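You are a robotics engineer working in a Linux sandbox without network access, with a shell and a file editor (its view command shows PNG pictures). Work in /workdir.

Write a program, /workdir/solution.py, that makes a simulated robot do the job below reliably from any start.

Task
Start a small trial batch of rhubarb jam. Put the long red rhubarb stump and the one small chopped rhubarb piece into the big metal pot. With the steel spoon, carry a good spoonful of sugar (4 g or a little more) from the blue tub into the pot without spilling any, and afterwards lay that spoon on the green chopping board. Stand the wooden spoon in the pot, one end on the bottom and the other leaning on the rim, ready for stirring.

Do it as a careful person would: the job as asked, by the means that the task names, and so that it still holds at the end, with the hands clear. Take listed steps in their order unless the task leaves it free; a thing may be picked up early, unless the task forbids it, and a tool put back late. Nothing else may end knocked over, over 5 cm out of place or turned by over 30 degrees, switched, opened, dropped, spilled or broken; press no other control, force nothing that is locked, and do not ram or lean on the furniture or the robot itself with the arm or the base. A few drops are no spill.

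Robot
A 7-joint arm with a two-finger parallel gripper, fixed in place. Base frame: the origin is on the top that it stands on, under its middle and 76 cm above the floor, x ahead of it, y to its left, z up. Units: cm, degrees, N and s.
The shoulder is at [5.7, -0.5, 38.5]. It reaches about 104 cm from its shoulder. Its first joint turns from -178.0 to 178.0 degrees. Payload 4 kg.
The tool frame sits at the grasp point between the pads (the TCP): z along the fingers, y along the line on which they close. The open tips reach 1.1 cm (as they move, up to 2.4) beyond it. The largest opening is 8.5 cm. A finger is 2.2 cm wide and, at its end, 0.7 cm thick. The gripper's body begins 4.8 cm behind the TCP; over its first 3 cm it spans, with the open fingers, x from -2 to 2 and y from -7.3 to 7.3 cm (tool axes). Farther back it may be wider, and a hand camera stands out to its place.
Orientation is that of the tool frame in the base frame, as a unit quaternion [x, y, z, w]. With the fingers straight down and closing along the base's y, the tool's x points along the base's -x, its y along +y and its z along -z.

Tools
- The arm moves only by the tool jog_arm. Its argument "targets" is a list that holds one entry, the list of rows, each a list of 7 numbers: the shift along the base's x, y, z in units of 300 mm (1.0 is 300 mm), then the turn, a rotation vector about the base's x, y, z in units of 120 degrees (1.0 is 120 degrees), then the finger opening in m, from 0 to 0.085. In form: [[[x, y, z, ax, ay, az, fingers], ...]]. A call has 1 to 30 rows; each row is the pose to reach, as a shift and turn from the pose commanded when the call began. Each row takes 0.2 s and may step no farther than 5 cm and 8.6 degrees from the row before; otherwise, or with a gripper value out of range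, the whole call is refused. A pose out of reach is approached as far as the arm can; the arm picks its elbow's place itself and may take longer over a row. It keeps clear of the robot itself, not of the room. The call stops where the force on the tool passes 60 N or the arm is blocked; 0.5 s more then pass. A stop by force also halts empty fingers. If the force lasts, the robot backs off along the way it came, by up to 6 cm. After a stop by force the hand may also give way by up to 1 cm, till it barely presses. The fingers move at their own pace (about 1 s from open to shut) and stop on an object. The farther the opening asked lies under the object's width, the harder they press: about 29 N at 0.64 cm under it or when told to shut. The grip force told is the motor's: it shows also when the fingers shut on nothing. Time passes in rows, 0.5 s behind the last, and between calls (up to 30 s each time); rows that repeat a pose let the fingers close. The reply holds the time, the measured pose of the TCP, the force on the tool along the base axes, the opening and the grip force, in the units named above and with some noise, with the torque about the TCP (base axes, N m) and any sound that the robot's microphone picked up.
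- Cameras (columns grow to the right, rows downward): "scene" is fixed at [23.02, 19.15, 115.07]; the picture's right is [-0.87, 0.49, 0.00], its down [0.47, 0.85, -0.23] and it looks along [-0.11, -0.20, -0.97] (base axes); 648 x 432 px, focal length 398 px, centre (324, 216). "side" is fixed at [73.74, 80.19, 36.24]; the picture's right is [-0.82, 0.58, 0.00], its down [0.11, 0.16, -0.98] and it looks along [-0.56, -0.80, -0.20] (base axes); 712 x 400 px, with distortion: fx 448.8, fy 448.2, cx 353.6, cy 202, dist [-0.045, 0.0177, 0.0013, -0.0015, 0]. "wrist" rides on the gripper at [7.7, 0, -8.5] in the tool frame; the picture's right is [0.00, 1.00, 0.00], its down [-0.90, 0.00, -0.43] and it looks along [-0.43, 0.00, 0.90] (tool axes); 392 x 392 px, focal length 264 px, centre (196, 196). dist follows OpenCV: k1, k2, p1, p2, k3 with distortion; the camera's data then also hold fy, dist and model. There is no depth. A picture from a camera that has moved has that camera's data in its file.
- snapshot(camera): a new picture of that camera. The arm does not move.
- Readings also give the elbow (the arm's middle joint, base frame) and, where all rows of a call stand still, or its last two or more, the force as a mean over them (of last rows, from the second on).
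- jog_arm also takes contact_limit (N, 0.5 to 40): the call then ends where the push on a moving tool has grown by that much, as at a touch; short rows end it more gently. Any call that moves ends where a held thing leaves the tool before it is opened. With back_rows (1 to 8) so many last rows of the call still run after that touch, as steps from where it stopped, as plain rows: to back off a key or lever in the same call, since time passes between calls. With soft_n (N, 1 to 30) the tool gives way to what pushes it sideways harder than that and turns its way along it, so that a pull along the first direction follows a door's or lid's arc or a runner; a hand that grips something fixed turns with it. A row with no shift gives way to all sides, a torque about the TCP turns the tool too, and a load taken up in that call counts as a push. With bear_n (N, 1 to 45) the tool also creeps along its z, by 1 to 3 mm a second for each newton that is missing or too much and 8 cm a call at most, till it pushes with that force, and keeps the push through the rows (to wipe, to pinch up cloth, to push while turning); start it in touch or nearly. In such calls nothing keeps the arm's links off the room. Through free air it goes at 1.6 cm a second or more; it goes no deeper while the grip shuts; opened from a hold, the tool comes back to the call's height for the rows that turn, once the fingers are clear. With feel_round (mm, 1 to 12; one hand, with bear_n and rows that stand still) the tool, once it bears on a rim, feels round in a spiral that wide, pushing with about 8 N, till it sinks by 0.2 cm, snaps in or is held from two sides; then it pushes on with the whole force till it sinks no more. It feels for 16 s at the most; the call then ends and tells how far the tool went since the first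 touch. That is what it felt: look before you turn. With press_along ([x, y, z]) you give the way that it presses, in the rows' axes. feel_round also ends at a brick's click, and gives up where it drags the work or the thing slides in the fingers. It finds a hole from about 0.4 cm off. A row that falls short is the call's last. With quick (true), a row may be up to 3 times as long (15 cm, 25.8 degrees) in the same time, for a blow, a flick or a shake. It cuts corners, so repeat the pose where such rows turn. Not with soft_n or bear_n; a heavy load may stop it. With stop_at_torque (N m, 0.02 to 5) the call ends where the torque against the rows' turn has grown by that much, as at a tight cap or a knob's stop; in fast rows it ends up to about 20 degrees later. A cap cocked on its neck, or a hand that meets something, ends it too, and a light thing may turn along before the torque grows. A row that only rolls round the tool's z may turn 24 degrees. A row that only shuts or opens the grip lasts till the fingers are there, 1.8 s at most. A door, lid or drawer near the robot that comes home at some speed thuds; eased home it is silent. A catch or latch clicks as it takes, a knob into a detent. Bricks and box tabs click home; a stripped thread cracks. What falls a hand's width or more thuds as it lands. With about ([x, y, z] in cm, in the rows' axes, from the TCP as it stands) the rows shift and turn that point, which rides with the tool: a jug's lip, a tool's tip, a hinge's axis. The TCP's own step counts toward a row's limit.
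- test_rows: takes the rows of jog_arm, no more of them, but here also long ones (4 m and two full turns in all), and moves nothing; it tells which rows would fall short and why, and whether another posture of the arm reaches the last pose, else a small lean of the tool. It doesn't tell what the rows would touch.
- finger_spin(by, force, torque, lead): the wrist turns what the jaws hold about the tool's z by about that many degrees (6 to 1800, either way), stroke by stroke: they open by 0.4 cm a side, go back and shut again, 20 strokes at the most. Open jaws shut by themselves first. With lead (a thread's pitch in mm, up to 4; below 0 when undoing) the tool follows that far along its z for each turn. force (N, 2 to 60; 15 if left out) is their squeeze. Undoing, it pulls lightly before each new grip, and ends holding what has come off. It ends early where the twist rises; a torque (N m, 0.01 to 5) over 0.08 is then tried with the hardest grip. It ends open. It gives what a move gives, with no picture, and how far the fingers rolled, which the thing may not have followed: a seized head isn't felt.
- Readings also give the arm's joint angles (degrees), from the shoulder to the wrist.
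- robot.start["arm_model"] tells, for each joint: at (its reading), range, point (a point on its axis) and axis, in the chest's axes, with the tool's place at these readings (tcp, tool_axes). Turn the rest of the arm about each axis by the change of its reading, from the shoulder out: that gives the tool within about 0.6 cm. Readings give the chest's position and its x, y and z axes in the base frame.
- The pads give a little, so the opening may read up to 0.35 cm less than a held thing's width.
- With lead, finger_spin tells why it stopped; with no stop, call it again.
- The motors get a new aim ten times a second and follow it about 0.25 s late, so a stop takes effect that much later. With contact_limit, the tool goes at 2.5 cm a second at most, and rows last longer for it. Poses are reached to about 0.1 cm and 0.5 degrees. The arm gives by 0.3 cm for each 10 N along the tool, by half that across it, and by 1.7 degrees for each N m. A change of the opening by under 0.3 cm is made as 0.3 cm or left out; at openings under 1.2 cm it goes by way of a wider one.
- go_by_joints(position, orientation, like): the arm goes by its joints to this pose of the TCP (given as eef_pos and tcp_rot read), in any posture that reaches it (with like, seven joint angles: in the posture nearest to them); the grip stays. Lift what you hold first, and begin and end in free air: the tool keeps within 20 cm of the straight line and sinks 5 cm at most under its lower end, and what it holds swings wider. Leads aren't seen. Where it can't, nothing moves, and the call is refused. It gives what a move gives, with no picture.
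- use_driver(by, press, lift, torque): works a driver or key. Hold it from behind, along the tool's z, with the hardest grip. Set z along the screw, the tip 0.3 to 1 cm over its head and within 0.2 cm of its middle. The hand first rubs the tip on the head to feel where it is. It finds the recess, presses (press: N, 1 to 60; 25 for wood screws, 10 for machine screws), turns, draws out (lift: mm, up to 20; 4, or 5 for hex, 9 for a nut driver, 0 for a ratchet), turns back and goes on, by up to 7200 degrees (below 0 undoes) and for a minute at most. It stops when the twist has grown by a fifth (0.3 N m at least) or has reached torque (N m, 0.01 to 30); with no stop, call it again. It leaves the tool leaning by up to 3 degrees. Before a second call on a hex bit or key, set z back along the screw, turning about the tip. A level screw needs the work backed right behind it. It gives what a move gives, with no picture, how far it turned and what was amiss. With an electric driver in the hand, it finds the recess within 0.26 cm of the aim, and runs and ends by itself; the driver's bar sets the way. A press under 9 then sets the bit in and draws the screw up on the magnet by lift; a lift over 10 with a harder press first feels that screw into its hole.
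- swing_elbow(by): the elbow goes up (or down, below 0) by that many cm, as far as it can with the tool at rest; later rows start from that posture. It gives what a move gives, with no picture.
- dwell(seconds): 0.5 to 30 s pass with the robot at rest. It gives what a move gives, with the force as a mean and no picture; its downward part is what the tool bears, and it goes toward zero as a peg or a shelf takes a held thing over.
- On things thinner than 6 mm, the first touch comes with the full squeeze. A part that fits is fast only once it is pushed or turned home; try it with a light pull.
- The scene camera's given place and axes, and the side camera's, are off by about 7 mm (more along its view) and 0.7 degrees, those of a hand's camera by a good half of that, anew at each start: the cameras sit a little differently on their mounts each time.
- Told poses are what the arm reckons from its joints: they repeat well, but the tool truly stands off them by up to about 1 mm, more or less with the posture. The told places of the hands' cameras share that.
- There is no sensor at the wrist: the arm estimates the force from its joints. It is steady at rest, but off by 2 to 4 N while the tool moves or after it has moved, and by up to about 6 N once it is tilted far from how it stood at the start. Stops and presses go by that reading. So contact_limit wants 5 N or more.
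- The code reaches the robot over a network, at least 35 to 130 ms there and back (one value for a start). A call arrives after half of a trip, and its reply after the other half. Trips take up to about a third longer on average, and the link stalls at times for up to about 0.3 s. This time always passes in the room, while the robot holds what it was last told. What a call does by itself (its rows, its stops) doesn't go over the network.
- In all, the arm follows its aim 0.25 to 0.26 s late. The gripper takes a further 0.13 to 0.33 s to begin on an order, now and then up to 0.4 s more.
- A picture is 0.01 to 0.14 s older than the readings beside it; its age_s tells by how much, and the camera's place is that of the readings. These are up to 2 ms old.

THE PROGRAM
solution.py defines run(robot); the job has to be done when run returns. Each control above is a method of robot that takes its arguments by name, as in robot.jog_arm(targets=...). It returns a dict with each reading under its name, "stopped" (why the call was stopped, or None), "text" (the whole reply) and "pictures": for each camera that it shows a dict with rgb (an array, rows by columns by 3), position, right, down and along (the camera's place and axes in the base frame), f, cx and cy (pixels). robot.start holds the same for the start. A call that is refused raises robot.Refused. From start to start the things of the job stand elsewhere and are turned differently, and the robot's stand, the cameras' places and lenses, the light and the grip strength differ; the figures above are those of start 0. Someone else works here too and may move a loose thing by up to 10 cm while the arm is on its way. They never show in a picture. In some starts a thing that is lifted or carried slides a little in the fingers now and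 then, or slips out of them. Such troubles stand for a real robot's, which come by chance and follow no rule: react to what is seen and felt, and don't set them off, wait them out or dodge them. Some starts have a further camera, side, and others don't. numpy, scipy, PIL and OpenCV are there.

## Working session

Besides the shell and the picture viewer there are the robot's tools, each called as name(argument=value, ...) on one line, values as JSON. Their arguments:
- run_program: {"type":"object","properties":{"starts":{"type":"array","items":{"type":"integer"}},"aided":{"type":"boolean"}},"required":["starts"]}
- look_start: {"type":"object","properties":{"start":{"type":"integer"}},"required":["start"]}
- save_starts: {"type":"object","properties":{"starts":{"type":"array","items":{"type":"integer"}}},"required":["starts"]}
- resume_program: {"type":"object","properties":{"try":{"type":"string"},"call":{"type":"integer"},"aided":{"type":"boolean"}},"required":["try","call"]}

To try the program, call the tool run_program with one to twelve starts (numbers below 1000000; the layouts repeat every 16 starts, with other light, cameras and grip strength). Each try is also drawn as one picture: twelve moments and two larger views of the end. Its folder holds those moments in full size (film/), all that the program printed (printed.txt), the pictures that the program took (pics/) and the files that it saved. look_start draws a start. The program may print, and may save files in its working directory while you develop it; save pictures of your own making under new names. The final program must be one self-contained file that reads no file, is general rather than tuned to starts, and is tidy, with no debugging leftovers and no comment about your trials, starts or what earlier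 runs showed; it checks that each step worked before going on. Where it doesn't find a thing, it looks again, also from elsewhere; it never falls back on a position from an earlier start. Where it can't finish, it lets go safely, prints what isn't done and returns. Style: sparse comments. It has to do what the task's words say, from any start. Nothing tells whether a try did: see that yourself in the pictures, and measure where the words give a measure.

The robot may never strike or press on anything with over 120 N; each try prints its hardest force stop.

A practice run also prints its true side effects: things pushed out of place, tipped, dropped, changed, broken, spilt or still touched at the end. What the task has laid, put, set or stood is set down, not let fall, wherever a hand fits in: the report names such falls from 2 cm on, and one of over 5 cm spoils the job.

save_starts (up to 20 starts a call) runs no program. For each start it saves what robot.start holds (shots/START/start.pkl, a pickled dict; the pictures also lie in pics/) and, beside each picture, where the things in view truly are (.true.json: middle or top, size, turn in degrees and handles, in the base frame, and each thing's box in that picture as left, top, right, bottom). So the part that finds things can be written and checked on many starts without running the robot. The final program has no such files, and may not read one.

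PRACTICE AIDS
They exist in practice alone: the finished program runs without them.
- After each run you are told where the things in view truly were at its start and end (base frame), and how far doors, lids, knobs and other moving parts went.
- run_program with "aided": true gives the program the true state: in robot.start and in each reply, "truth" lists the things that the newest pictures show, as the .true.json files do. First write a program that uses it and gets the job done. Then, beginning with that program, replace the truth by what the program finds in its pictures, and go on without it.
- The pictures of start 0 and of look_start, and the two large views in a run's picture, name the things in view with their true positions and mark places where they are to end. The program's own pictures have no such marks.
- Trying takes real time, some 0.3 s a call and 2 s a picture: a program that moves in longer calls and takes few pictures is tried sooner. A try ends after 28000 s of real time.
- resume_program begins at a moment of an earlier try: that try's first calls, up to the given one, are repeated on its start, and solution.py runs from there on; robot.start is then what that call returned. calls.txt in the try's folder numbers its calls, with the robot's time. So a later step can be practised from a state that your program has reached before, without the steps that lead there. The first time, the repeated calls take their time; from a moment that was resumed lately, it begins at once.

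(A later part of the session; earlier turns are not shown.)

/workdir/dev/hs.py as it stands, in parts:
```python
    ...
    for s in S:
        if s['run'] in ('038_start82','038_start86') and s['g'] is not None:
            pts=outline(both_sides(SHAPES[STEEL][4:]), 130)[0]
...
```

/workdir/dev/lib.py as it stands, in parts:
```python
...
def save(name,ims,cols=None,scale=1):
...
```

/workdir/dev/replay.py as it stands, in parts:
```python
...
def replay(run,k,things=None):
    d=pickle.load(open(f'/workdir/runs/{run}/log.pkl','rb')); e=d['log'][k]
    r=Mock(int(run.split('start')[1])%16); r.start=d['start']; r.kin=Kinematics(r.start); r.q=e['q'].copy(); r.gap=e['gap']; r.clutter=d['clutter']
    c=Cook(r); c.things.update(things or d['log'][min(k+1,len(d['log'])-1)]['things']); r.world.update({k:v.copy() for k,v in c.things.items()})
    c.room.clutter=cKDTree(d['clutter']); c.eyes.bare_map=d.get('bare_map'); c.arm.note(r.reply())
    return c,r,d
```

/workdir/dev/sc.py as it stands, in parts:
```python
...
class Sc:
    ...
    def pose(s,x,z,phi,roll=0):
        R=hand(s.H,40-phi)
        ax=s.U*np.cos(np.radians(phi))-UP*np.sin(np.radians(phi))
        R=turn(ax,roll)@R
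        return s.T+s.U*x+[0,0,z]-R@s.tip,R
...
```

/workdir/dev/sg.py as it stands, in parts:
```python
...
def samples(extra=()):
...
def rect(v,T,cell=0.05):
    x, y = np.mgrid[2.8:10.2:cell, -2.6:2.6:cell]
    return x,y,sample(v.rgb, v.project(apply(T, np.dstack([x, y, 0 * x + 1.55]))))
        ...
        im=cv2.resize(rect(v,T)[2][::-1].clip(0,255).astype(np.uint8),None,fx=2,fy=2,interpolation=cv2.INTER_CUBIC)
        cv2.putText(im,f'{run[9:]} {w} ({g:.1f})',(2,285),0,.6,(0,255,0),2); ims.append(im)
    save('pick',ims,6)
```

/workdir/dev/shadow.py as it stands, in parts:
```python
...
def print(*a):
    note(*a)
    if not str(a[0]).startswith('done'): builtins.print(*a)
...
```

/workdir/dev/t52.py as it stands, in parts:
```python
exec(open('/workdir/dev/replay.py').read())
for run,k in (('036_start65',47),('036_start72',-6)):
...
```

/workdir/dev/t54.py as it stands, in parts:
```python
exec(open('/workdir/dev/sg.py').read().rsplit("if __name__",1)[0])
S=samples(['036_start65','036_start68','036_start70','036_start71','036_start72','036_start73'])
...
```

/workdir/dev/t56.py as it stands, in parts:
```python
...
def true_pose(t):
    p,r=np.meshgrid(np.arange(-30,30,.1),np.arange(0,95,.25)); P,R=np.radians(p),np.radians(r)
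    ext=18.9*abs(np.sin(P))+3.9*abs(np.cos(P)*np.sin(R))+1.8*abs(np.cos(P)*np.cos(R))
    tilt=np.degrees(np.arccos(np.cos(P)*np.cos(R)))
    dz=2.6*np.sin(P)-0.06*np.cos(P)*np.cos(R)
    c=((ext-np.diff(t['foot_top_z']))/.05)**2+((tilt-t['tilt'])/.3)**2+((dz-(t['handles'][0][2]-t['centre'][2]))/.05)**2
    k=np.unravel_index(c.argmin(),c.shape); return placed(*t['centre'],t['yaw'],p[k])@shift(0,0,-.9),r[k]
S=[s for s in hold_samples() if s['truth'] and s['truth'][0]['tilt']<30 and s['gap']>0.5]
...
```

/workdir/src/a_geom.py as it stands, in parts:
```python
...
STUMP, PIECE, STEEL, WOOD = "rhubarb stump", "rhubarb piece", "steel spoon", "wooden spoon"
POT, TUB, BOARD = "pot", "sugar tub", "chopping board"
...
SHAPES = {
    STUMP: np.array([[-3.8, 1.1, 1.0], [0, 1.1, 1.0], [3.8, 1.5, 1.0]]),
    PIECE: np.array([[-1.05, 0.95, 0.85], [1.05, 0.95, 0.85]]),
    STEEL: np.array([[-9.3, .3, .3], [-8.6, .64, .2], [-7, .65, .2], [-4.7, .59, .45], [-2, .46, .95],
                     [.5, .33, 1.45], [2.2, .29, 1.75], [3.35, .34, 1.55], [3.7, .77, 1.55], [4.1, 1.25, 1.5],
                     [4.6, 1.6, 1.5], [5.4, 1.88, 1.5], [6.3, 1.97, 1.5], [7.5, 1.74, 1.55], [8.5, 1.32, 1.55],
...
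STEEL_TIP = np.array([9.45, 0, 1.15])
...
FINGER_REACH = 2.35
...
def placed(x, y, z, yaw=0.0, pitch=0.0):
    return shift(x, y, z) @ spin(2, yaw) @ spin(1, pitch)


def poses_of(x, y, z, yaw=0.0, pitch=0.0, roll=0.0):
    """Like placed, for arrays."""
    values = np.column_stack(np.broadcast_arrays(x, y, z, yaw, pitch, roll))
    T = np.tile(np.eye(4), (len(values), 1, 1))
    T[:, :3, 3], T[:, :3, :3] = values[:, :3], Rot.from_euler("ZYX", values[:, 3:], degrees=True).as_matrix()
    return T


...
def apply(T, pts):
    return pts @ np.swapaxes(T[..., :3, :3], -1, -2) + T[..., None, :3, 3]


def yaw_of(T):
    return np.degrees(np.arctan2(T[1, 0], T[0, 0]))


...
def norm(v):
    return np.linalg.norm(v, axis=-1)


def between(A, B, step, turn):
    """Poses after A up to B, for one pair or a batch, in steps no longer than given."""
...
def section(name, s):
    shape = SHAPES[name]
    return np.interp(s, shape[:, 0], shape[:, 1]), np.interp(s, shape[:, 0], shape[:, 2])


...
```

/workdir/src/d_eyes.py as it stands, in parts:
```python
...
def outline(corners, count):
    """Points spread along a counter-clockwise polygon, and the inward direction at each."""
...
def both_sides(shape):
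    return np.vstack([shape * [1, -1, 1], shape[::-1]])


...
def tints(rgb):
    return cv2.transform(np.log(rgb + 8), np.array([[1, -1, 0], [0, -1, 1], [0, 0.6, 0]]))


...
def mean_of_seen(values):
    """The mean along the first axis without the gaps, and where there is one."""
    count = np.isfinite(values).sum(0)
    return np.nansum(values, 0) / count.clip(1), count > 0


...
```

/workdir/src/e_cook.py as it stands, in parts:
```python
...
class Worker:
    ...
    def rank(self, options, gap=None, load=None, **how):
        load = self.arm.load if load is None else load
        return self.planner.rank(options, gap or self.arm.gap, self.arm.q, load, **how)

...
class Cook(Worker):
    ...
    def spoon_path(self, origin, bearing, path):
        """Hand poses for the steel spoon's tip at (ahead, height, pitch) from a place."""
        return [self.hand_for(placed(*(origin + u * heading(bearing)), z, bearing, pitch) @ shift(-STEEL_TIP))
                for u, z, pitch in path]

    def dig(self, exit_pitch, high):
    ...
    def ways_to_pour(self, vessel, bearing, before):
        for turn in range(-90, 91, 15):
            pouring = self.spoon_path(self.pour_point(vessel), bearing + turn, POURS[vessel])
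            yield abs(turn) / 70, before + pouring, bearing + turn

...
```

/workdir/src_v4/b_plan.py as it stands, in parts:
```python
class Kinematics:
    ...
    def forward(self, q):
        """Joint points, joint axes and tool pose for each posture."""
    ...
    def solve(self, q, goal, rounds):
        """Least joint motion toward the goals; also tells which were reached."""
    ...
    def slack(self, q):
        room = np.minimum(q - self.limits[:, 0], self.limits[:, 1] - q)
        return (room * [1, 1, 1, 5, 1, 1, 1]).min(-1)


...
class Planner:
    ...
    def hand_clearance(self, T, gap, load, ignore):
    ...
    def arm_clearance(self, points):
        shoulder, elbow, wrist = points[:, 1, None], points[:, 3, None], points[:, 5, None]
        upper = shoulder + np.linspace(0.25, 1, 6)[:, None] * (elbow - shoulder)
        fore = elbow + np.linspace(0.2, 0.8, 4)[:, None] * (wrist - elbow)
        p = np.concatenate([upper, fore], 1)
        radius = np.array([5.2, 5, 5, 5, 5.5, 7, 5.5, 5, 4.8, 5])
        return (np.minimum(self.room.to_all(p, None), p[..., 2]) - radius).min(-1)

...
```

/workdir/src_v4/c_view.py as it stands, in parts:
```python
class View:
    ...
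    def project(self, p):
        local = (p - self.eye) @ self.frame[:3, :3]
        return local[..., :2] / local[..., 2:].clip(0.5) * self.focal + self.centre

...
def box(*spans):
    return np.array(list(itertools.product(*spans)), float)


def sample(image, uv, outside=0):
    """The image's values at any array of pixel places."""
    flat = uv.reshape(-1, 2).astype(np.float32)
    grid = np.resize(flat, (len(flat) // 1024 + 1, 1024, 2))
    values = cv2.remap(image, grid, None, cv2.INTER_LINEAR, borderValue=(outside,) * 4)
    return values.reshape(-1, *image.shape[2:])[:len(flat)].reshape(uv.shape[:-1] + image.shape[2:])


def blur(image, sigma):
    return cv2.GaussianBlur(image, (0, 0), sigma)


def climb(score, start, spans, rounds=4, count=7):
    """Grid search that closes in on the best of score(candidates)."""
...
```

```bash
cd /workdir && cp -r src src_v5 && cat > dev/t57.py <<'EOF'
exec(open('/workdir/dev/t56.py').read().rsplit("if __name__",1)[0])
def fit(s,var):
    view,taken=s['view'],s['as_taken']
    roll0=np.degrees(np.arcsin((np.linalg.inv(s['as_taken'])@s['in_hand'])[2,1]))
    sp = (np.linalg.inv(taken) @ [0, 0, FINGER_REACH - 0.9, 1])[0]
    pinch = placed(sp, 0, section(STEEL, sp)[1], 0, -11)
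    points, inward = outline(both_sides(SHAPES[STEEL][4:]), 130)
    def moved(c):
        back, side, sunk, pitch, roll = c.T
        pivot = pinch @ poses_of(0, 0, 0, 0, pitch, roll) @ np.linalg.inv(pinch)
        return taken @ pivot @ poses_of(-back, side, -0.4 * back - sunk)
    def scorer(step):
        image = np.where(view.usable[..., None], blur(tints(view.rgb), 11 * step), np.float32("nan"))
        def score(c):
            inner, outer = (sample(image, view.project(apply(view.hand @ moved(c), points + k * inward)), np.nan) for k in (step, -step))
            d=c[:, 3] - 4 * c[:, 0]
            unlikely = 0.5 * c[:, 2] ** 2 + np.where(d>0,var['pp'],1.2e-3) * d ** 2 + 1e-3 * abs(c[:, 4]-var.get('r0',0)*roll0)
            e=np.tanh(norm(inner - outer) / 0.35)
            if var['un']: e=e-var['un']*np.tanh(np.nan_to_num(norm(outer - np.roll(outer, 1, 1)))/0.35)
            if var['ch']: e=e+var['ch']*np.tanh((norm(outer[...,:2]-cast)-norm(inner[...,:2]-cast))/0.25)
            return mean_of_seen(e.T)[0] - unlikely
        return score
    cast=np.array([0.05,-0.09])
    grid = box(np.arange(-1.4, 3.5, 0.2), (-0.15, 0.15), (-0.3, 0, 0.3), np.arange(-10, 21, 1.5), (-14,0,14))
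    rough = scorer(0.13)
    best, _ = climb(rough, grid[rough(grid).argmax()], (0.25, 0.2, 0.3, 2, 8), 2, 5)
    best, _ = climb(scorer(0.07), best, (0.15, 0.08, 0.15, 1.5, 3), 2, 5)
    return view.hand @ moved(best[None])[0]
def one(a):
    i,var=a; s=S[i]; T=fit(s,var)
    G,r=TP[i]
    E=np.linalg.inv(G)@T
    return (E@[*STEEL_TIP,1])[:3]-STEEL_TIP,np.degrees(np.arcsin(-E[2,0]))
TP=[true_pose(s['truth'][0]) for s in S]
if __name__=='__main__':
  for var in eval(sys.argv[1]):
    with Pool(2) as p: R=p.map(one,[(i,var) for i in range(len(S))])
    tips=np.array([r[0] for r in R]); med=np.median(tips,0); print(var,'median',med)
    ld=np.array([s['g'] is not None for s in S]); pe=np.array([r[1] for r in R])
    for name,m in (('empty',~ld),('loaded',ld)):
        e=norm(tips[m]-med)
        print('  ',name,m.sum(),'tip err pct',np.percentile(e,[50,90,97,100]),'pitch err',np.median(pe[m]).round(1),np.percentile(abs(pe[m]-np.median(pe)),[50,90,97,100]))
    print('   bad',[(s['run'][:3]+s['run'][9:],s['k'],round(norm(r[0]-med),1)) for s,r in zip(S,R) if norm(r[0]-med)>.6],flush=True)
EOF
time python3 dev/t57.py "[dict(pp=2e-4,un=0,ch=0),dict(pp=2e-4,un=.5,ch=0),dict(pp=2e-4,un=0,ch=.7),dict(pp=2e-4,un=.5,ch=.7),dict(pp=6e-4,un=.5,ch=.7)]"
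```

```text
{'pp': 0.0002, 'un': 0, 'ch': 0} median [-0.06  0.   -0.02]
   empty 153 tip err pct [0.15 0.27 0.79 1.15] pitch err 0.4 [0.4  1.34 3.84 4.37]
   loaded 76 tip err pct [0.2  0.48 1.29 1.92] pitch err 0.2 [0.69 2.31 3.38 6.35]
   bad [('02359', 48, np.float64(1.4)), ('02458', 53, np.float64(1.2)), ('02463', 61, np.float64(0.8)), ('03671', 54, np.float64(0.9)), ('03778', 32, np.float64(0.9)), ('03871', 30, np.float64(0.9)), ('03873', 33, np.float64(0.8)), ('03873', 34, np.float64(0.8)), ('03873', 36, np.float64(0.8)), ('03873', 37, np.float64(0.8)), ('03881', 31, np.float64(0.6)), ('03882', 31, np.float64(1.9)), ('03886', 40, np.float64(1.9))]
{'pp': 0.0002, 'un': 0.5, 'ch': 0} median [-0.07  0.01  0.02]
   empty 153 tip err pct [0.16 0.55 0.86 1.19] pitch err 0.1 [0.45 1.84 3.96 4.74]
   loaded 76 tip err pct [0.19 0.33 1.55 2.07] pitch err 0.1 [0.61 1.6  3.03 9.3 ]
   bad [('02257', 40, np.float64(0.6)), ('02362', 49, np.float64(0.9)), ('02458', 53, np.float64(1.2)), ('02462', 150, np.float64(0.8)), ('02463', 61, np.float64(0.9)), ('02858', 95, np.float64(0.7)), ('03668', 41, np.float64(1.8)), ('03778', 32, np.float64(0.9)), ('038108', 28, np.float64(0.8)), ('03871', 30, np.float64(0.9)), ('03873', 30, np.float64(0.8)), ('03873', 31, np.float64(0.8)), ('03873', 33, np.float64(0.8)), ('03873', 34, np.float64(0.8)), ('03873', 36, np.float64(0.8)), ('03873', 37, np.float64(0.8)), ('03882', 31, np.float64(2.1)), ('03886', 40, np.float64(2.0))]
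{'pp': 0.0002, 'un': 0, 'ch': 0.7} median [-0.08  0.01  0.02]
   empty 153 tip err pct [0.16 0.32 0.48 1.36] pitch err 0.2 [0.54 1.41 2.18 6.79]
   loaded 76 tip err pct [0.25 0.99 1.47 2.6 ] pitch err 0.0 [1.07 4.02 5.71 7.72]
   bad [('02248', 45, np.float64(1.4)), ('02253', 46, np.float64(0.9)), ('02256', 43, np.float64(0.9)), ('02257', 43, np.float64(1.0)), ('02359', 48, np.float64(1.3)), ('02361', 97, np.float64(0.9)), ('02362', 52, np.float64(0.7)), ('02458', 53, np.float64(1.2)), ('02461', 587, np.float64(1.7)), ('02462', 150, np.float64(0.8)), ('02463', 64, np.float64(1.0)), ('02861', 55, np.float64(0.7)), ('03665', 40, np.float64(0.6)), ('03665', 45, np.float64(1.0)), ('03671', 51, np.float64(1.4)), ('03671', 52, np.float64(0.8)), ('03671', 54, np.float64(0.9)), ('03673', 49, np.float64(1.1)), ('03778', 32, np.float64(0.9)), ('03875', 31, np.float64(0.7)), ('03882', 31, np.float64(1.5)), ('03886', 40, np.float64(2.6))]
{'pp': 0.0002, 'un': 0.5, 'ch': 0.7} median [-0.09 -0.    0.03]
   empty 153 tip err pct [0.16 0.27 0.51 1.42] pitch err -0.0 [0.48 1.31 2.   6.94]
   loaded 76 tip err pct [0.28 0.92 1.36 2.64] pitch err 0.3 [1.35 4.52 6.14 9.32]
   bad [('02256', 43, np.float64(0.7)), ('02257', 43, np.float64(1.1)), ('02359', 48, np.float64(1.3)), ('02362', 52, np.float64(0.7)), ('02458', 53, np.float64(1.2)), ('02461', 587, np.float64(0.8)), ('02462', 150, np.float64(0.8)), ('02861', 55, np.float64(1.3)), ('03665', 40, np.float64(0.8)), ('03665', 45, np.float64(1.0)), ('03668', 41, np.float64(1.9)), ('03671', 51, np.float64(1.4)), ('03671', 52, np.float64(0.8)), ('03671', 54, np.float64(1.0)), ('03673', 49, np.float64(0.9)), ('037108', 47, np.float64(0.7)), ('03778', 32, np.float64(0.9)), ('03871', 30, np.float64(0.6)), ('03871', 31, np.float64(0.7)), ('03875',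 31, np.float64(0.8)), ('03882', 31, np.float64(1.4)), ('03886', 40, np.float64(2.6))]
{'pp': 0.0006, 'un': 0.5, 'ch': 0.7} median [-0.1   0.01  0.05]
   empty 153 tip err pct [0.15 0.27 0.36 1.17] pitch err -0.1 [0.48 1.2  1.59 2.26]
   loaded 76 tip err pct [0.24 0.82 1.21 2.5 ] pitch err -0.1 [0.83 3.54 4.59 6.93]
   bad [('02257', 41, np.float64(0.6)), ('02257', 43, np.float64(0.9)), ('02359', 46, np.float64(0.6)), ('02359', 48, np.float64(1.3)), ('02362', 52, np.float64(0.8)), ('02458', 53, np.float64(1.2)), ('02462', 150, np.float64(0.8)), ('02861', 55, np.float64(0.7)), ('03665', 45, np.float64(1.0)), ('03671', 52, np.float64(0.8)), ('03671', 54, np.float64(0.9)), ('03673', 49, np.float64(1.1)), ('037108', 47, np.float64(0.7)), ('03875', 31, np.float64(0.8)), ('03882', 31, np.float64(1.4)), ('03886', 40, np.float64(2.5))]
real	4m50.188s
user	8m56.072s
sys	0m26.864s
```

```bash
cd /workdir && cat dev/replay.py; cat src/b_plan.py; python3 dev/t57.py "[dict(pp=6e-4,un=0,ch=0),dict(pp=6e-4,un=0,ch=0,r0=1)]"
```

```text
exec(open('/workdir/dev/mock.py').read().rsplit("if __name__",1)[0])
def replay(run,k,things=None):
    d=pickle.load(open(f'/workdir/runs/{run}/log.pkl','rb')); e=d['log'][k]
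    r=Mock(int(run.split('start')[1])%16); r.start=d['start']; r.kin=Kinematics(r.start); r.q=e['q'].copy(); r.gap=e['gap']; r.clutter=d['clutter']
    c=Cook(r); c.things.update(things or d['log'][min(k+1,len(d['log'])-1)]['things']); r.world.update({k:v.copy() for k,v in c.things.items()})
    c.room.clutter=cKDTree(d['clutter']); c.eyes.bare_map=d.get('bare_map'); c.arm.note(r.reply())
    return c,r,d


class Kinematics:
    def __init__(self, start):
        model = start["arm_model"]
        chest = np.array(start["chest axes"], float).T
        origin = np.array(start["chest position"], float)
        self.zero = np.array(model["at"], float)
        self.limits = np.array(model["range"], float)
        self.points = np.array(model["point"], float) @ chest.T + origin
        axes = np.array(model["axis"], float) @ chest.T
        self.axes = axes / norm(axes)[:, None]
        self.tcp = chest @ np.array(model["tcp"], float) + origin
        self.tool = Rot.from_matrix(chest @ np.array(model["tool_axes"], float).T).as_matrix()
        self.cross = np.array([[[0, -z, y], [z, 0, -x], [-y, x, 0]] for x, y, z in self.axes])

    def forward(self, q):
        """Joint points, joint axes and tool pose for each posture."""
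        a = np.radians(np.reshape(q, (-1, 7)) - self.zero)[..., None, None]
        turns = np.eye(3) + np.sin(a) * self.cross + (1 - np.cos(a)) * (self.cross @ self.cross)
        T = np.tile(np.eye(4), (len(a), 1, 1))
        R, t = T[:, :3, :3], T[:, :3, 3]
        points, axes = np.empty((2, len(a), 7, 3))
        for j in range(7):
            points[:, j], axes[:, j] = R @ self.points[j] + t, R @ self.axes[j]
            R = R @ turns[:, j]
            t = points[:, j] - R @ self.points[j]
        T[:, :3, :3], T[:, :3, 3] = R @ self.tool, R @ self.tcp + t
        return points, axes, T

    def solve(self, q, goal, rounds):
        """Least joint motion toward the goals; also tells which were reached."""
        for _ in range(rounds):
            points, axes, T = self.forward(q)
            swing = Rot.from_matrix(goal[:, :3, :3] @ T[:, :3, :3].transpose(0, 2, 1)).as_rotvec()
            error = np.hstack([(goal[:, :3, 3] - T[:, :3, 3]) / 30, swing])
            J = np.concatenate([np.cross(axes, T[:, None, :3, 3] - points) / 30, axes], 2)
            step = J @ np.linalg.solve(J.transpose(0, 2, 1) @ J + 1e-4 * np.eye(6), error[..., None])
            q = q + np.degrees(step[..., 0]).clip(-25, 25)
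        return q, norm(error) < 0.03

    def postures(self, goals):
        """Postures for each goal over a fan of elbow places, with the index of their goal."""
        shoulder, elbow, wrist = self.points[[1, 3, 5]]
        upper, fore = norm(elbow - shoulder), norm(wrist - elbow)
        swings = np.radians([-60, -40, -20, 0, 20, 40, 60])
        index = np.repeat(np.arange(len(goals)), len(swings))
        swing = np.tile(swings, len(goals))[:, None]
        G = goals[index]
        reach = G[:, :3, 3] - G[:, :3, 2] * norm(self.tcp - wrist) - (*BASE_AXIS, shoulder[2])
        span = norm(reach).clip(upper - fore + 1, upper + fore - 0.1)[:, None]
        along = reach / norm(reach)[:, None]
        side = np.cross(along, [1e-6, 0, 1])
        side /= norm(side)[:, None]
        near = (upper ** 2 - fore ** 2 + span ** 2) / (2 * span)
        out = np.cos(swing) * np.cross(side, along) + np.sin(swing) * side
        arm = near * along + np.sqrt(upper ** 2 - near ** 2) * out
        q1, q2 = np.arctan2(arm[:, 1], arm[:, 0]), np.arccos(arm[:, 2] / upper)
        lower = Rot.from_euler("ZY", np.column_stack([q1, q2])).inv().apply(span * along - arm)
        q3, q4 = np.arctan2(lower[:, 1], lower[:, 0]), np.arccos((lower[:, 2] / fore).clip(-1, 1))
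        R = (Rot.from_euler("ZY", np.column_stack([q1, q2])) * Rot.from_euler("ZY", np.column_stack([q3, q4])))
        W = R.inv().as_matrix() @ G[:, :3, :3] @ spin(2, 180)[:3, :3]
        q5, q6 = np.arctan2(W[:, 1, 2], W[:, 0, 2]), np.arccos(W[:, 2, 2].clip(-1, 1))
        q7 = np.arctan2(W[:, 2, 1], -W[:, 2, 0])
        q = np.degrees(np.column_stack([q1, q2, -q3, q4, -q5, q6, -q7]))
        q = np.vstack([q, q * [1, -1, 1, 1, 1, 1, 1] + [180, 0, 180, 0, 0, 0, 0]])
        q = wrap(np.vstack([q, q * [1, 1, 1, 1, 1, -1, 1] + [0, 0, 0, 0, 180, 0, 180]]))
        index = np.tile(index, 4)
        keep = (abs(q[:, 2]) < 110) & (abs(q[:, 4]) < 110) & (self.slack(q) > 0)
        if not keep.any():
            return q[keep], index[keep]
        q, reached = self.solve(q[keep], goals[index[keep]], 5)
        return q[reached], index[keep][reached]

    def slack(self, q):
        room = np.minimum(q - self.limits[:, 0], self.limits[:, 1] - q)
        return (room * [1, 1, 1, 5, 1, 1, 1]).min(-1)


def hand_balls(gap):
    """The hand's body and its fingertips as balls in the tool frame."""
    body = [(0, 0, -31, 6.3), (0, 0, -26, 5), (0, 0, -21, 4.4), (0, 0, -16.5, 4.4), (0, 0, -12, 4.2),
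            (0, 0, -7.8, 3.2), (8.1, 0, -9.7, 2), (5, 0, -11.2, 1.3), (5.6, 0, -15.5, 2.3), (-4.1, 0, -10.2, 2.4)]
    tips = []
    for s in (-1, 1):
        body += [(5.6, 3 * s, -15.5, 2.3), (0, 3.5 * s, -9, 2.2), (0, s * (4.1 + 0.15 * gap), -6.7, 2.2),
                 (0, s * (gap / 2 + 1.7), -3.4, 2)]
        tips += [(x, s * (gap / 2 + 0.5), z, 0.8) for x in (-0.5, 0.5) for z in (-0.5, 1.6)]
    return np.array(body, float), np.array(tips, float)


class Room:
    """Distances to the robot's own stand and to what has been seen on the table."""

    def __init__(self):
        self.things, self.lost = {}, {}
        self.left_spots = {name: [] for name in SHAPES}
        self.clutter = None

    def lose(self, name):
        if name in self.things:
            self.lost[name] = self.things.pop(name)

    def put(self, name, T):
        if name == POT and POT in self.things:
            for content in [other for other in SHAPES if self.in_pot(other)]:
                self.things[content] = shift(T[:3, 3] - self.things[POT][:3, 3]) @ self.things[content]
        self.things[name] = T

    def in_pot(self, name):
        return name in self.things and norm(self.things[name][:2, 3] - self.things[POT][:2, 3]) < POT_R

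    def on_board(self, name):
        balls = balls_of(name, np.linalg.inv(self.things[BOARD]) @ self.things[name])
        return bool((abs(balls[:, :2]) < BOARD_HALF).all())

    @staticmethod
    def post(p, xy, radius, low, high):
        out = np.stack([norm(p[..., :2] - xy) - radius, np.maximum(low - p[..., 2], p[..., 2] - high)])
        return np.hypot(*out.clip(0)) + out.max(0).clip(None, 0)

    def to_stand(self, p):
        plate = abs(p - [0.95, 4.3, 8.4]) - [10.7, 17.6, 1.7]
        return np.min([norm(plate.clip(0)) + plate.max(-1).clip(None, 0), self.post(p, (0, 0), 11, -5, 7),
                       self.post(p, (-6, 16.5), 3, 7, 80), self.post(p, (-4, 16.5), 9, 73, 100)], 0)

    def to_column(self, p):
        return np.minimum(self.post(p, BASE_AXIS, 5.5, 7, 30), self.post(p, BASE_AXIS, 7, 27, 44))

    def to_all(self, p, ignore):
        d = [self.to_stand(p)]
        for name, T in self.things.items():
            if name == ignore or name == BOARD:
                continue
            if name in (POT, TUB):
                radius, height, taper = (POT_R, POT_H, 0) if name == POT else (TUB_R, TUB_H, 0.1)
                wall = radius - taper * (height - p[..., 2]).clip(0)
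                d.append(np.hypot(norm(p[..., :2] - T[:2, 3]) - wall, (p[..., 2] - height).clip(0)) - 0.15)
            if name == POT:
                local = abs(apply(np.linalg.inv(T), p.reshape(-1, 3)).reshape(p.shape) - [0, 0, 14.6])
                d.append(norm((abs(local - [14.3, 0, 0]) - [2.7, 5, 1]).clip(0)))
            if name in SHAPES:
                balls = balls_of(name, T)
                far, which = cKDTree(balls[:, :3]).query(p)
                d.append(far - balls[which, 3])
        if self.clutter is not None:
            d.append(self.clutter.query(p, distance_upper_bound=14)[0] - 1.0)
        return np.min(d, 0)


class Planner:
    def __init__(self, kin, room):
        self.kin, self.room = kin, room
        self.rng = np.random.default_rng(0)
        self.whim = 0

    @property
    def margin(self):
        return max(0.2, 1 - 0.4 * self.whim)

    def hand_clearance(self, T, gap, load, ignore):
        body, tips = hand_balls(gap)
        tips = tips if load is None else np.vstack([tips, load])
        balls = np.vstack([body, tips])
        p = apply(T, balls[:, :3])
        d = np.minimum(self.room.to_all(p, ignore), self.room.to_column(p)) - balls[:, 3]
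        above = p[..., 2] - balls[:, 3]
        n = len(body)
        return np.minimum(np.minimum(d, above)[..., :n].min(-1), d[..., n:].min(-1) + 0.7), above.min(-1)

    def arm_clearance(self, points):
        shoulder, elbow, wrist = points[:, 1, None], points[:, 3, None], points[:, 5, None]
        upper = shoulder + np.linspace(0.25, 1, 6)[:, None] * (elbow - shoulder)
        fore = elbow + np.linspace(0.2, 0.8, 4)[:, None] * (wrist - elbow)
        p = np.concatenate([upper, fore], 1)
        radius = np.array([5.2, 5, 5, 5, 5.5, 7, 5.5, 5, 4.8, 5])
        return (np.minimum(self.room.to_all(p, None), p[..., 2]) - radius).min(-1)

    def rank(self, options, gap, now, load=None, ignore=None, stay=False, most=250):
        """Options are (cost, key poses, note). Gives the workable ones, best first, as
        (cost, key poses, note, first posture); with stay they have to start from the posture now."""
        if not options:
            return []
        keys = np.array([o[1] for o in options])
        cost = np.array([o[0] for o in options]) + self.whim * self.rng.uniform(-1, 1, len(options))
        live = np.flatnonzero(self.hand_clearance(keys, gap, load, ignore)[0].min(1) > self.margin)
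        if not len(live):
            return []
        keys = keys[live]
        poses = np.concatenate([keys[:, :1]] + [between(keys[:, k], keys[:, k + 1], 3, 10)
                                                for k in range(keys.shape[1] - 1)], 1)
        clear = self.hand_clearance(poses, gap, load, ignore)[0]
        cost = cost[live] + 1.5 * (4 - clear).clip(0).mean(1) + 0.5 * (4 - clear.min(1)).clip(0)
        cost[clear.min(1) <= self.margin] = np.inf
        order = np.argsort(cost)[:np.isfinite(cost).sum()]
        for first in range(0, len(order), most):
            batch = order[first:first + most]
            if stay:
                start, which = np.tile(now, (len(batch), 1)), np.arange(len(batch))
            else:
                start, which = self.kin.postures(poses[batch, 0])
            which = batch[which]
            total = cost[which] + self.follow(start, poses, which)
            total += (abs(start - now) * [1, 1, 0.7, 1, 0.5, 0.7, 0.5]).sum(1) / 200
            ranked = [(total[i], keys[which[i]], options[live[which[i]]][2], start[i])
                      for i in np.argsort(total)[:np.isfinite(total).sum()]]
            if ranked:
                return ranked
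        return []

    def follow(self, q, poses, which):
        """What it costs each posture to follow its poses; infinite where it can't."""
        cost = np.full(len(q), np.inf)
        live, worst = np.arange(len(q)), np.zeros(len(q))
        for k in range(poses.shape[1]):
            if not len(live):
                return cost
            new, reached = self.kin.solve(q, poses[which[live], k], 3)
            points = self.kin.forward(new)[0]
            slack, clear = self.kin.slack(new), self.arm_clearance(points)
            behind = (-12 - points[:, 3, 0]).clip(0) / 3
            strain = (25 - slack).clip(0) / 12 + (5 - clear).clip(0) / 2 + (new[:, [2, 4]] ** 2).sum(1) / 9000 + behind
            good = reached & (slack > 5) & (clear > self.margin) & (abs(new - q).max(1) < 32)
            q, live, worst = new[good], live[good], np.maximum(worst, strain)[good]
        cost[live] = worst
        return cost

    def judge(self, q, gap, load):
        """For each posture the clearance, the lowest point's height, how upright the hand is, and its place."""
        points, _, T = self.kin.forward(q)
        clear, low = self.hand_clearance(T, gap, load, None)
        return np.minimum(clear, self.arm_clearance(points)), low, -T[:, 2, 2], T[:, :3, 3]

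    def free(self, route, gap, load, floor, margin):
        clear, low, upright, ends = self.judge(route[[0, -1]], gap, load)
        for a, b in zip(route, route[1:]):
            c, z, up, tcp = self.judge(np.linspace(a, b, int(abs(b - a).max() / 4) + 2), gap, load)
            need = np.minimum(margin, (clear - 0.3 + 0.2 * norm(tcp[:, None] - ends)).min(1))
            if not ((c > need) & (z > min(low.min() - 0.5, floor)) & (up > upright.min() - 0.25)).all():
                return False
        return True

    def short_route(self, start, goal, gap, load):
        """Postures that keep the tool near the straight line and low, or None."""
        clear, _, _, ends = self.judge(np.array([start, goal]), gap, load)
        share = np.linspace(0, 1, 4)[:, None]
        for arch in (0, 4, 8, 13) if clear.min() > 2 else ():
            q = start + share * (goal - start)
            T = self.kin.forward(q)[2]
            T[1:3, :3, 3] = ends[0] + share[1:3] * (ends[1] - ends[0]) + (0, 0, arch)
            q, reached = self.kin.solve(q, T, 6)
            if reached.all() and self.kin.slack(q).min() > 5 and self.free(q, gap, load, CARRY_Z, 3):
                return list(q[1:])
        return None

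    def route(self, start, goal, gap, load, floor):
        """Postures to pass on straight lines in joint space, or None."""
        def length(r):
            return norm(np.diff(self.kin.forward(r)[2][:, :3, 3], axis=0)).sum() + norm(np.diff(r, axis=0)).sum() / 4

        for margin, spread, count in ((3.5, 12, 1), (3.5, 25, 1), (3.5, 25, 2), (1.5, 20, 1), (1.5, 35, 2)):
            if self.free(np.array([start, goal]), gap, load, floor, margin):
                return [goal]
            share = np.sort(self.rng.uniform(0.1, 0.9, (300, count, 1)), 1)
            vias = start + share * (goal - start) + self.rng.normal(0, spread, (300, count, 7))
            c, z, _, _ = self.judge(vias, gap, load)
            good = ((c > margin) & (z > floor)).reshape(300, count) & (self.kin.slack(vias) > 5)
            for r in sorted((np.vstack([start, v, goal]) for v in vias[good.all(1)]), key=length)[:40]:
                if self.free(r, gap, load, floor, margin):
                    return list(r[1:])
        return None


class Arm:
    def __init__(self, robot, room):
        self.robot, self.room = robot, room
        self.kin = Kinematics(robot.start)
        self.aim = OPEN
        self.held = self.in_hand = self.as_taken = None
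        self.grams = 0
        self.note(robot.start)

    def note(self, reply):
        self.pose = shift(np.array(reply["eef_pos"], float))
        self.pose[:3, :3] = Rot.from_quat(reply["tcp_rot"]).as_matrix()
        self.q = np.array(reply["joint angles"], float)
        self.gap = reply["finger_gap"]
        self.stopped = reply["stopped"]
        if self.held and self.gap < 0.25:
            name, self.held, self.grams = self.held, None, 0
            self.room.lost[name] = self.pose @ self.in_hand
            self.room.left_spots[name].append(self.room.lost[name][:2, 3])
            raise Setback(f"the {name} slipped out of the fingers")

    def call(self, control, **arguments):
        try:
            self.note(control(**arguments))
        except self.robot.Refused as refusal:
            raise Setback(f"a move was refused: {refusal}")

    @property
    def load(self):
        return balls_of(self.held, self.in_hand) if self.held else None

    @property
    def released(self):
        return min(OPEN, self.gap + 1.8)

    def send(self, poses, **options):
        rows = [[*(T[:3, 3] - self.pose[:3, 3]) / 30,
                 *Rot.from_matrix(T[:3, :3] @ self.pose[:3, :3].T).as_rotvec(degrees=True) / 120,
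                 self.aim / 100] for T in poses]
        self.call(self.robot.jog_arm, targets=[np.array(rows).tolist()], **options)

    def jog(self, keys, step=2.5, turn=6.0, touch=None, gap=None):
        """Follow key poses. With touch (N) a contact ends the move; tells whether one did."""
        self.aim = gap or self.aim
        keys = [self.pose, *keys]
        poses = np.concatenate([between(a, b, step, turn)[0] for a, b in zip(keys, keys[1:])])
        for part in np.array_split(poses, -(-len(poses) // 30)):
            self.send(part, **({"contact_limit": touch} if touch else {}))
            if self.stopped and touch:
                return True
            if self.stopped:
                raise Setback(f"the arm was stopped: {self.stopped}")
            if norm(self.pose[:3, 3] - part[-1][:3, 3]) > 1.0:
                raise Setback("the arm fell short of its aim")
        return False

    def fingers(self, gap):
        if gap != self.aim:
            self.aim = gap
            self.send([self.pose] * 3)

    def travel(self, route):
        for a, b in zip([self.q, *route], route):
            legs = int(np.ceil((abs(b - a) / [45, 45, 60, 45, 60, 45, 120]).max()))
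            for q in np.linspace(a, b, legs + 1)[1:]:
                T = self.kin.forward(q)[2][0]
                self.call(self.robot.go_by_joints, position=T[:3, 3].tolist(), like=q.tolist(),
                          orientation=Rot.from_matrix(T[:3, :3]).as_quat().tolist())
                if self.stopped:
                    raise Setback(f"the arm was stopped: {self.stopped}")
{'pp': 0.0006, 'un': 0, 'ch': 0} median [-0.07  0.   -0.01]
   empty 153 tip err pct [0.14 0.25 0.36 1.15] pitch err 0.3 [0.41 1.05 1.68 2.06]
   loaded 76 tip err pct [0.18 0.35 1.33 2.  ] pitch err -0.0 [0.56 1.78 5.03 6.21]
   bad [('02359', 46, np.float64(0.9)), ('02359', 48, np.float64(1.4)), ('02458', 53, np.float64(1.2)), ('02459', 49, np.float64(1.2)), ('02463', 64, np.float64(0.7)), ('03671', 54, np.float64(1.0)), ('03882', 31, np.float64(2.0)), ('03886', 40, np.float64(1.9))]
{'pp': 0.0006, 'un': 0, 'ch': 0, 'r0': 1} median [-0.07  0.01 -0.01]
   empty 153 tip err pct [0.14 0.25 0.36 1.15] pitch err 0.3 [0.44 1.04 1.69 2.16]
   loaded 76 tip err pct [0.18 0.35 1.12 2.  ] pitch err -0.0 [0.57 1.61 5.03 6.2 ]
   bad [('02359', 46, np.float64(0.9)), ('02359', 48, np.float64(1.4)), ('02458', 53, np.float64(1.2)), ('02459', 49, np.float64(1.2)), ('02463', 64, np.float64(0.7)), ('03671', 54, np.float64(1.0)), ('03882', 31, np.float64(2.0))]
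```

```bash
cd /workdir && cat dev/scoop_only.py; cat > dev/t58.py <<'EOF'
exec(open('/workdir/dev/replay.py').read())
EXIT_PITCH=50
for k in (30,33,36,39):
    c,r,d=replay('038_start73',k); e=d['log'][k]
    c.arm.held=STEEL; c.arm.in_hand=e['in_hand']; c.arm.as_taken=e['as_taken']; c.sugar_level=9.96
    tub=c.things[TUB][:2,3]; S=c.arm.pose@c.arm.in_hand; b=round(yaw_of(S)/15)*15; tip=(S@[*STEEL_TIP,1])[:3]; high=0 if tip[2]<29 else 8
    print(k,'q',c.arm.q,'bearing',yaw_of(S),'tip',tip,'tub',tub)
    keys=[c.arm.pose,*c.spoon_path(tub,b,c.dig(50,high))]
    for w in (0,1,2):
        c.planner.whim=w
        opts=list(c.ways_to_pour(POT,b,keys))
        print('  whim',w,len(c.rank(opts,stay=True,ignore=TUB)),'hand',c.planner.hand_clearance(np.array(keys),c.arm.gap,c.arm.load,TUB)[0], 'dig only',len(c.rank([(0,keys,None)],stay=True,ignore=TUB)))
    q=c.arm.q[None]
    for T in np.concatenate([between(a,b_,3,10)[0] for a,b_ in zip(keys,keys[1:])])[::3]:
        q,ok=c.arm.kin.solve(q,T[None],3); print('     ',q[0],ok,c.arm.kin.slack(q),c.planner.arm_clearance(c.arm.kin.forward(q)[0]))
EOF
python3 dev/t58.py 2>&1 | head -90
```

```text
def run(robot):
    global EXIT_PITCH, LEAST_SUGAR, MOST_SUGAR
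    seed = int(abs(np.asarray(robot.start['pictures']['wrist']['rgb'], float).sum())) % 100000
    EXIT_PITCH, LEAST_SUGAR, MOST_SUGAR = int(np.random.default_rng(seed).integers(45, 51)), 0.01, 99
    print('pitch', EXIT_PITCH)
    c = Cook(robot)
    def one():
        c.need(POT, TUB)
        if c.sugar_level is None:
            c.sugar_level = c.eyes.sugar_level(c.view_from(c.things[TUB][:3, 3] + [0, 0, 10], 24, 2.5))
        for _ in range(3):
            if c.ready_to_scoop(): break
            c.fetch_spoon()
        c.scoop()
    c.attempt(c.survey); c.attempt(one); c.eyes.dump()
30 q [-111.8   45.2  -27.9   86.4   -3.8   85.2  147.1] bearing 59.845419178677886 tip [ 17.99 -25.    25.07] tub [ 17.95 -25.13]
  whim 0 0 hand [13.96  8.98  8.82  9.29 11.03  9.87  7.99  6.83  6.83  7.28  7.77  8.98] dig only 0
  whim 1 0 hand [13.96  8.98  8.82  9.29 11.03  9.87  7.99  6.83  6.83  7.28  7.77  8.98] dig only 0
  whim 2 0 hand [13.96  8.98  8.82  9.29 11.03  9.87  7.99  6.83  6.83  7.28  7.77  8.98] dig only 0
      [-111.57   46.15  -27.73   88.88   -3.5    81.81  147.39] [ True] [27.61] [16.67]
      [-110.23   42.1   -27.58   98.84   -1.87   68.92  146.32] [ True] [28.68] [16.39]
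      [-104.56   23.16  -27.55  114.78    2.78   50.96  137.35] [ True] [37.65] [14.62]
      [-82.77  11.07 -21.36 132.28  28.13  31.45 100.04] [False] [63.62] [10.48]
      [-64.48  18.31  -7.4  139.86  57.19  20.66  65.19] [ True] [25.71] [15.35]
      [-79.9   17.11 -20.98 136.41  34.55  24.65  90.15] [ True] [42.96] [14.32]
      [-105.69   23.72  -37.    124.87   16.83   37.71  118.5 ] [ True] [56.5] [14.6]
      [-115.98   42.28  -39.37  105.32    8.6    59.78  135.25] [ True] [39.75] [15.85]
33 q [-110.7   45.5  -27.4   85.5   -3.2   85.9  145.9] bearing 59.701940779774326 tip [ 17.98 -25.22  24.93] tub [ 17.95 -25.13]
  whim 0 0 hand [14.    8.99  8.83  9.3  11.04  9.82  7.99  6.83  6.83  7.29  7.78  8.99] dig only 0
  whim 1 0 hand [14.    8.99  8.83  9.3  11.04  9.82  7.99  6.83  6.83  7.29  7.78  8.99] dig only 0
  whim 2 0 hand [14.    8.99  8.83  9.3  11.04  9.82  7.99  6.83  6.83  7.29  7.78  8.99] dig only 0
      [-110.47   46.41  -27.26   88.03   -2.92   82.58  146.15] [ True] [28.85] [16.8]
      [-109.04   42.3   -27.1    98.09   -1.27   69.86  144.85] [ True] [30.15] [16.52]
      [-102.95   23.51  -26.82  113.98    3.72   52.08  135.24] [ True] [39.76] [14.75]
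      [-81.07  11.72 -20.62 131.31  28.56  33.27  98.12] [False] [68.47] [11.02]
      [-64.86  18.92  -8.92 138.7   55.05  22.93  65.75] [ True] [31.52] [15.44]
      [-78.26  17.59 -20.17 135.37  33.87  26.49  89.35] [ True] [48.16] [14.63]
      [-102.83   23.67  -34.61  124.03   16.4    38.98  117.62] [ True] [57.38] [14.76]
      [-113.78   41.88  -37.28  104.59    7.97   60.71  134.93] [ True] [40.07] [16.03]
36 q [-110.7   45.5  -27.4   85.5   -3.2   85.9  145.9] bearing 59.701940779774326 tip [ 17.98 -25.22  24.93] tub [ 17.92 -25.16]
  whim 0 0 hand [14.    9.02  8.86  9.33 11.07  9.84  8.03  6.86  6.86  7.32  7.81  9.02] dig only 0
  whim 1 0 hand [14.    9.02  8.86  9.33 11.07  9.84  8.03  6.86  6.86  7.32  7.81  9.02] dig only 0
  whim 2 0 hand [14.    9.02  8.86  9.33 11.07  9.84  8.03  6.86  6.86  7.32  7.81  9.02] dig only 0
      [-110.47   46.42  -27.25   88.01   -2.92   82.6   146.15] [ True] [28.85] [16.8]
      [-109.05   42.32  -27.09   98.04   -1.25   69.9   144.87] [ True] [30.13] [16.52]
      [-102.98   23.53  -26.81  113.95    3.73   52.11  135.27] [ True] [39.73] [14.75]
      [-81.11  11.73 -20.6  131.29  28.55  33.26  98.2 ] [False] [68.55] [11.03]
      [-64.9   18.92  -8.88 138.68  55.04  22.91  65.83] [ True] [31.58] [15.44]
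      [-78.31  17.6  -20.16 135.35  33.86  26.48  89.43] [ True] [48.23] [14.63]
      [-102.86   23.69  -34.6   124.     16.41   38.99  117.67] [ True] [57.33] [14.76]
      [-113.79   41.9   -37.26  104.55    7.97   60.75  134.97] [ True] [40.03] [16.03]
39 q [-121.5   41.8  -29.6   94.4   -6.7   78.7  141.3] bearing 44.96228226700224 tip [ 17.88 -25.1   25.  ] tub [ 17.91 -25.11]
  whim 0 5 hand [14.05  8.96  8.81  9.29 11.08  9.73  7.96  6.76  6.76  7.23  7.73  8.96] dig only 1
  whim 1 5 hand [14.05  8.96  8.81  9.29 11.08  9.73  7.96  6.76  6.76  7.23  7.73  8.96] dig only 1
  whim 2 5 hand [14.05  8.96  8.81  9.29 11.08  9.73  7.96  6.76  6.76  7.23  7.73  8.96] dig only 1
      [-121.08   42.97  -29.42   96.76   -6.49   75.19  141.6 ] [ True] [33.4] [15.43]
      [-118.49   39.36  -29.07  105.62   -4.96   62.95  139.7 ] [ True] [35.3] [15.37]
      [-108.52   20.88  -27.82  118.31    1.25   48.76  126.21] [ True] [48.79] [14.09]
      [-81.75  12.03 -21.97 130.93  29.25  37.12  82.45] [False] [70.35] [11.19]
      [-68.14  20.14 -14.25 136.96  51.07  29.45  53.96] [ True] [40.19] [15.58]
      [-79.27  18.25 -22.26 134.64  34.5   29.93  73.25] [ True] [51.82] [14.91]
      [-105.82   22.08  -35.1   126.69   15.5    36.94  105.39] [ True] [69.18] [14.39]
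      [-123.08   39.8   -40.18  111.21    5.83   54.12  127.32] [ True] [47.68] [14.94]
```

```bash
cd /workdir && cat > dev/t59.py <<'EOF'
exec(open('/workdir/dev/sg.py').read().rsplit("if __name__",1)[0])
S=sorted([s for s in samples() if s[4] and s[0] not in ('038_start82','038_start86')],key=lambda s:s[4])
def maps(v,T):
    x,y,image=rect(v,T)
    gray = np.log(blur(image, 1).min(2) + 25)
    bowl = ((abs(y) < section(STEEL, x)[0] - 0.2) & (x > 4.3) & (x < 9.2)).astype(np.float32)
    gaps = [blur(cv2.morphologyEx(gray, cv2.MORPH_BLACKHAT, np.ones(bar, np.uint8)).clip(0, 0.3) * bowl, 5) for bar in ((9, 1), (1, 9))]
    grainy = np.minimum(*gaps) / blur(bowl, 5).clip(0.01) * bowl
    return x,y,image,gray,bowl,grainy
if __name__=='__main__':
    ims=[]
    for run,v,T,g,w in S:
        x,y,image,gray,bowl,grainy=maps(v,T)
        pile = grainy > 0.5 * max(0.07, np.percentile(grainy[bowl > 0], 90))
        a=cv2.resize(image[::-1].clip(0,255).astype(np.uint8),None,fx=2,fy=2,interpolation=cv2.INTER_CUBIC)
        m=cv2.resize(pile[::-1].astype(np.uint8),None,fx=2,fy=2)
        cv2.drawContours(a,cv2.findContours(m,cv2.RETR_EXTERNAL,cv2.CHAIN_APPROX_SIMPLE)[0],-1,(255,0,0),1)
        for xx in (5,6,7): cv2.line(a,(0,int((10.2-xx)*40)),(12,int((10.2-xx)*40)),(255,255,0),1)
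        cv2.putText(a,f'{run[9:]} {w} ({g:.1f})',(2,285),0,.6,(0,255,0),2); ims.append(a)
    save('pick',ims,8)
EOF
python3 dev/t59.py
```

```text
(no output)
```

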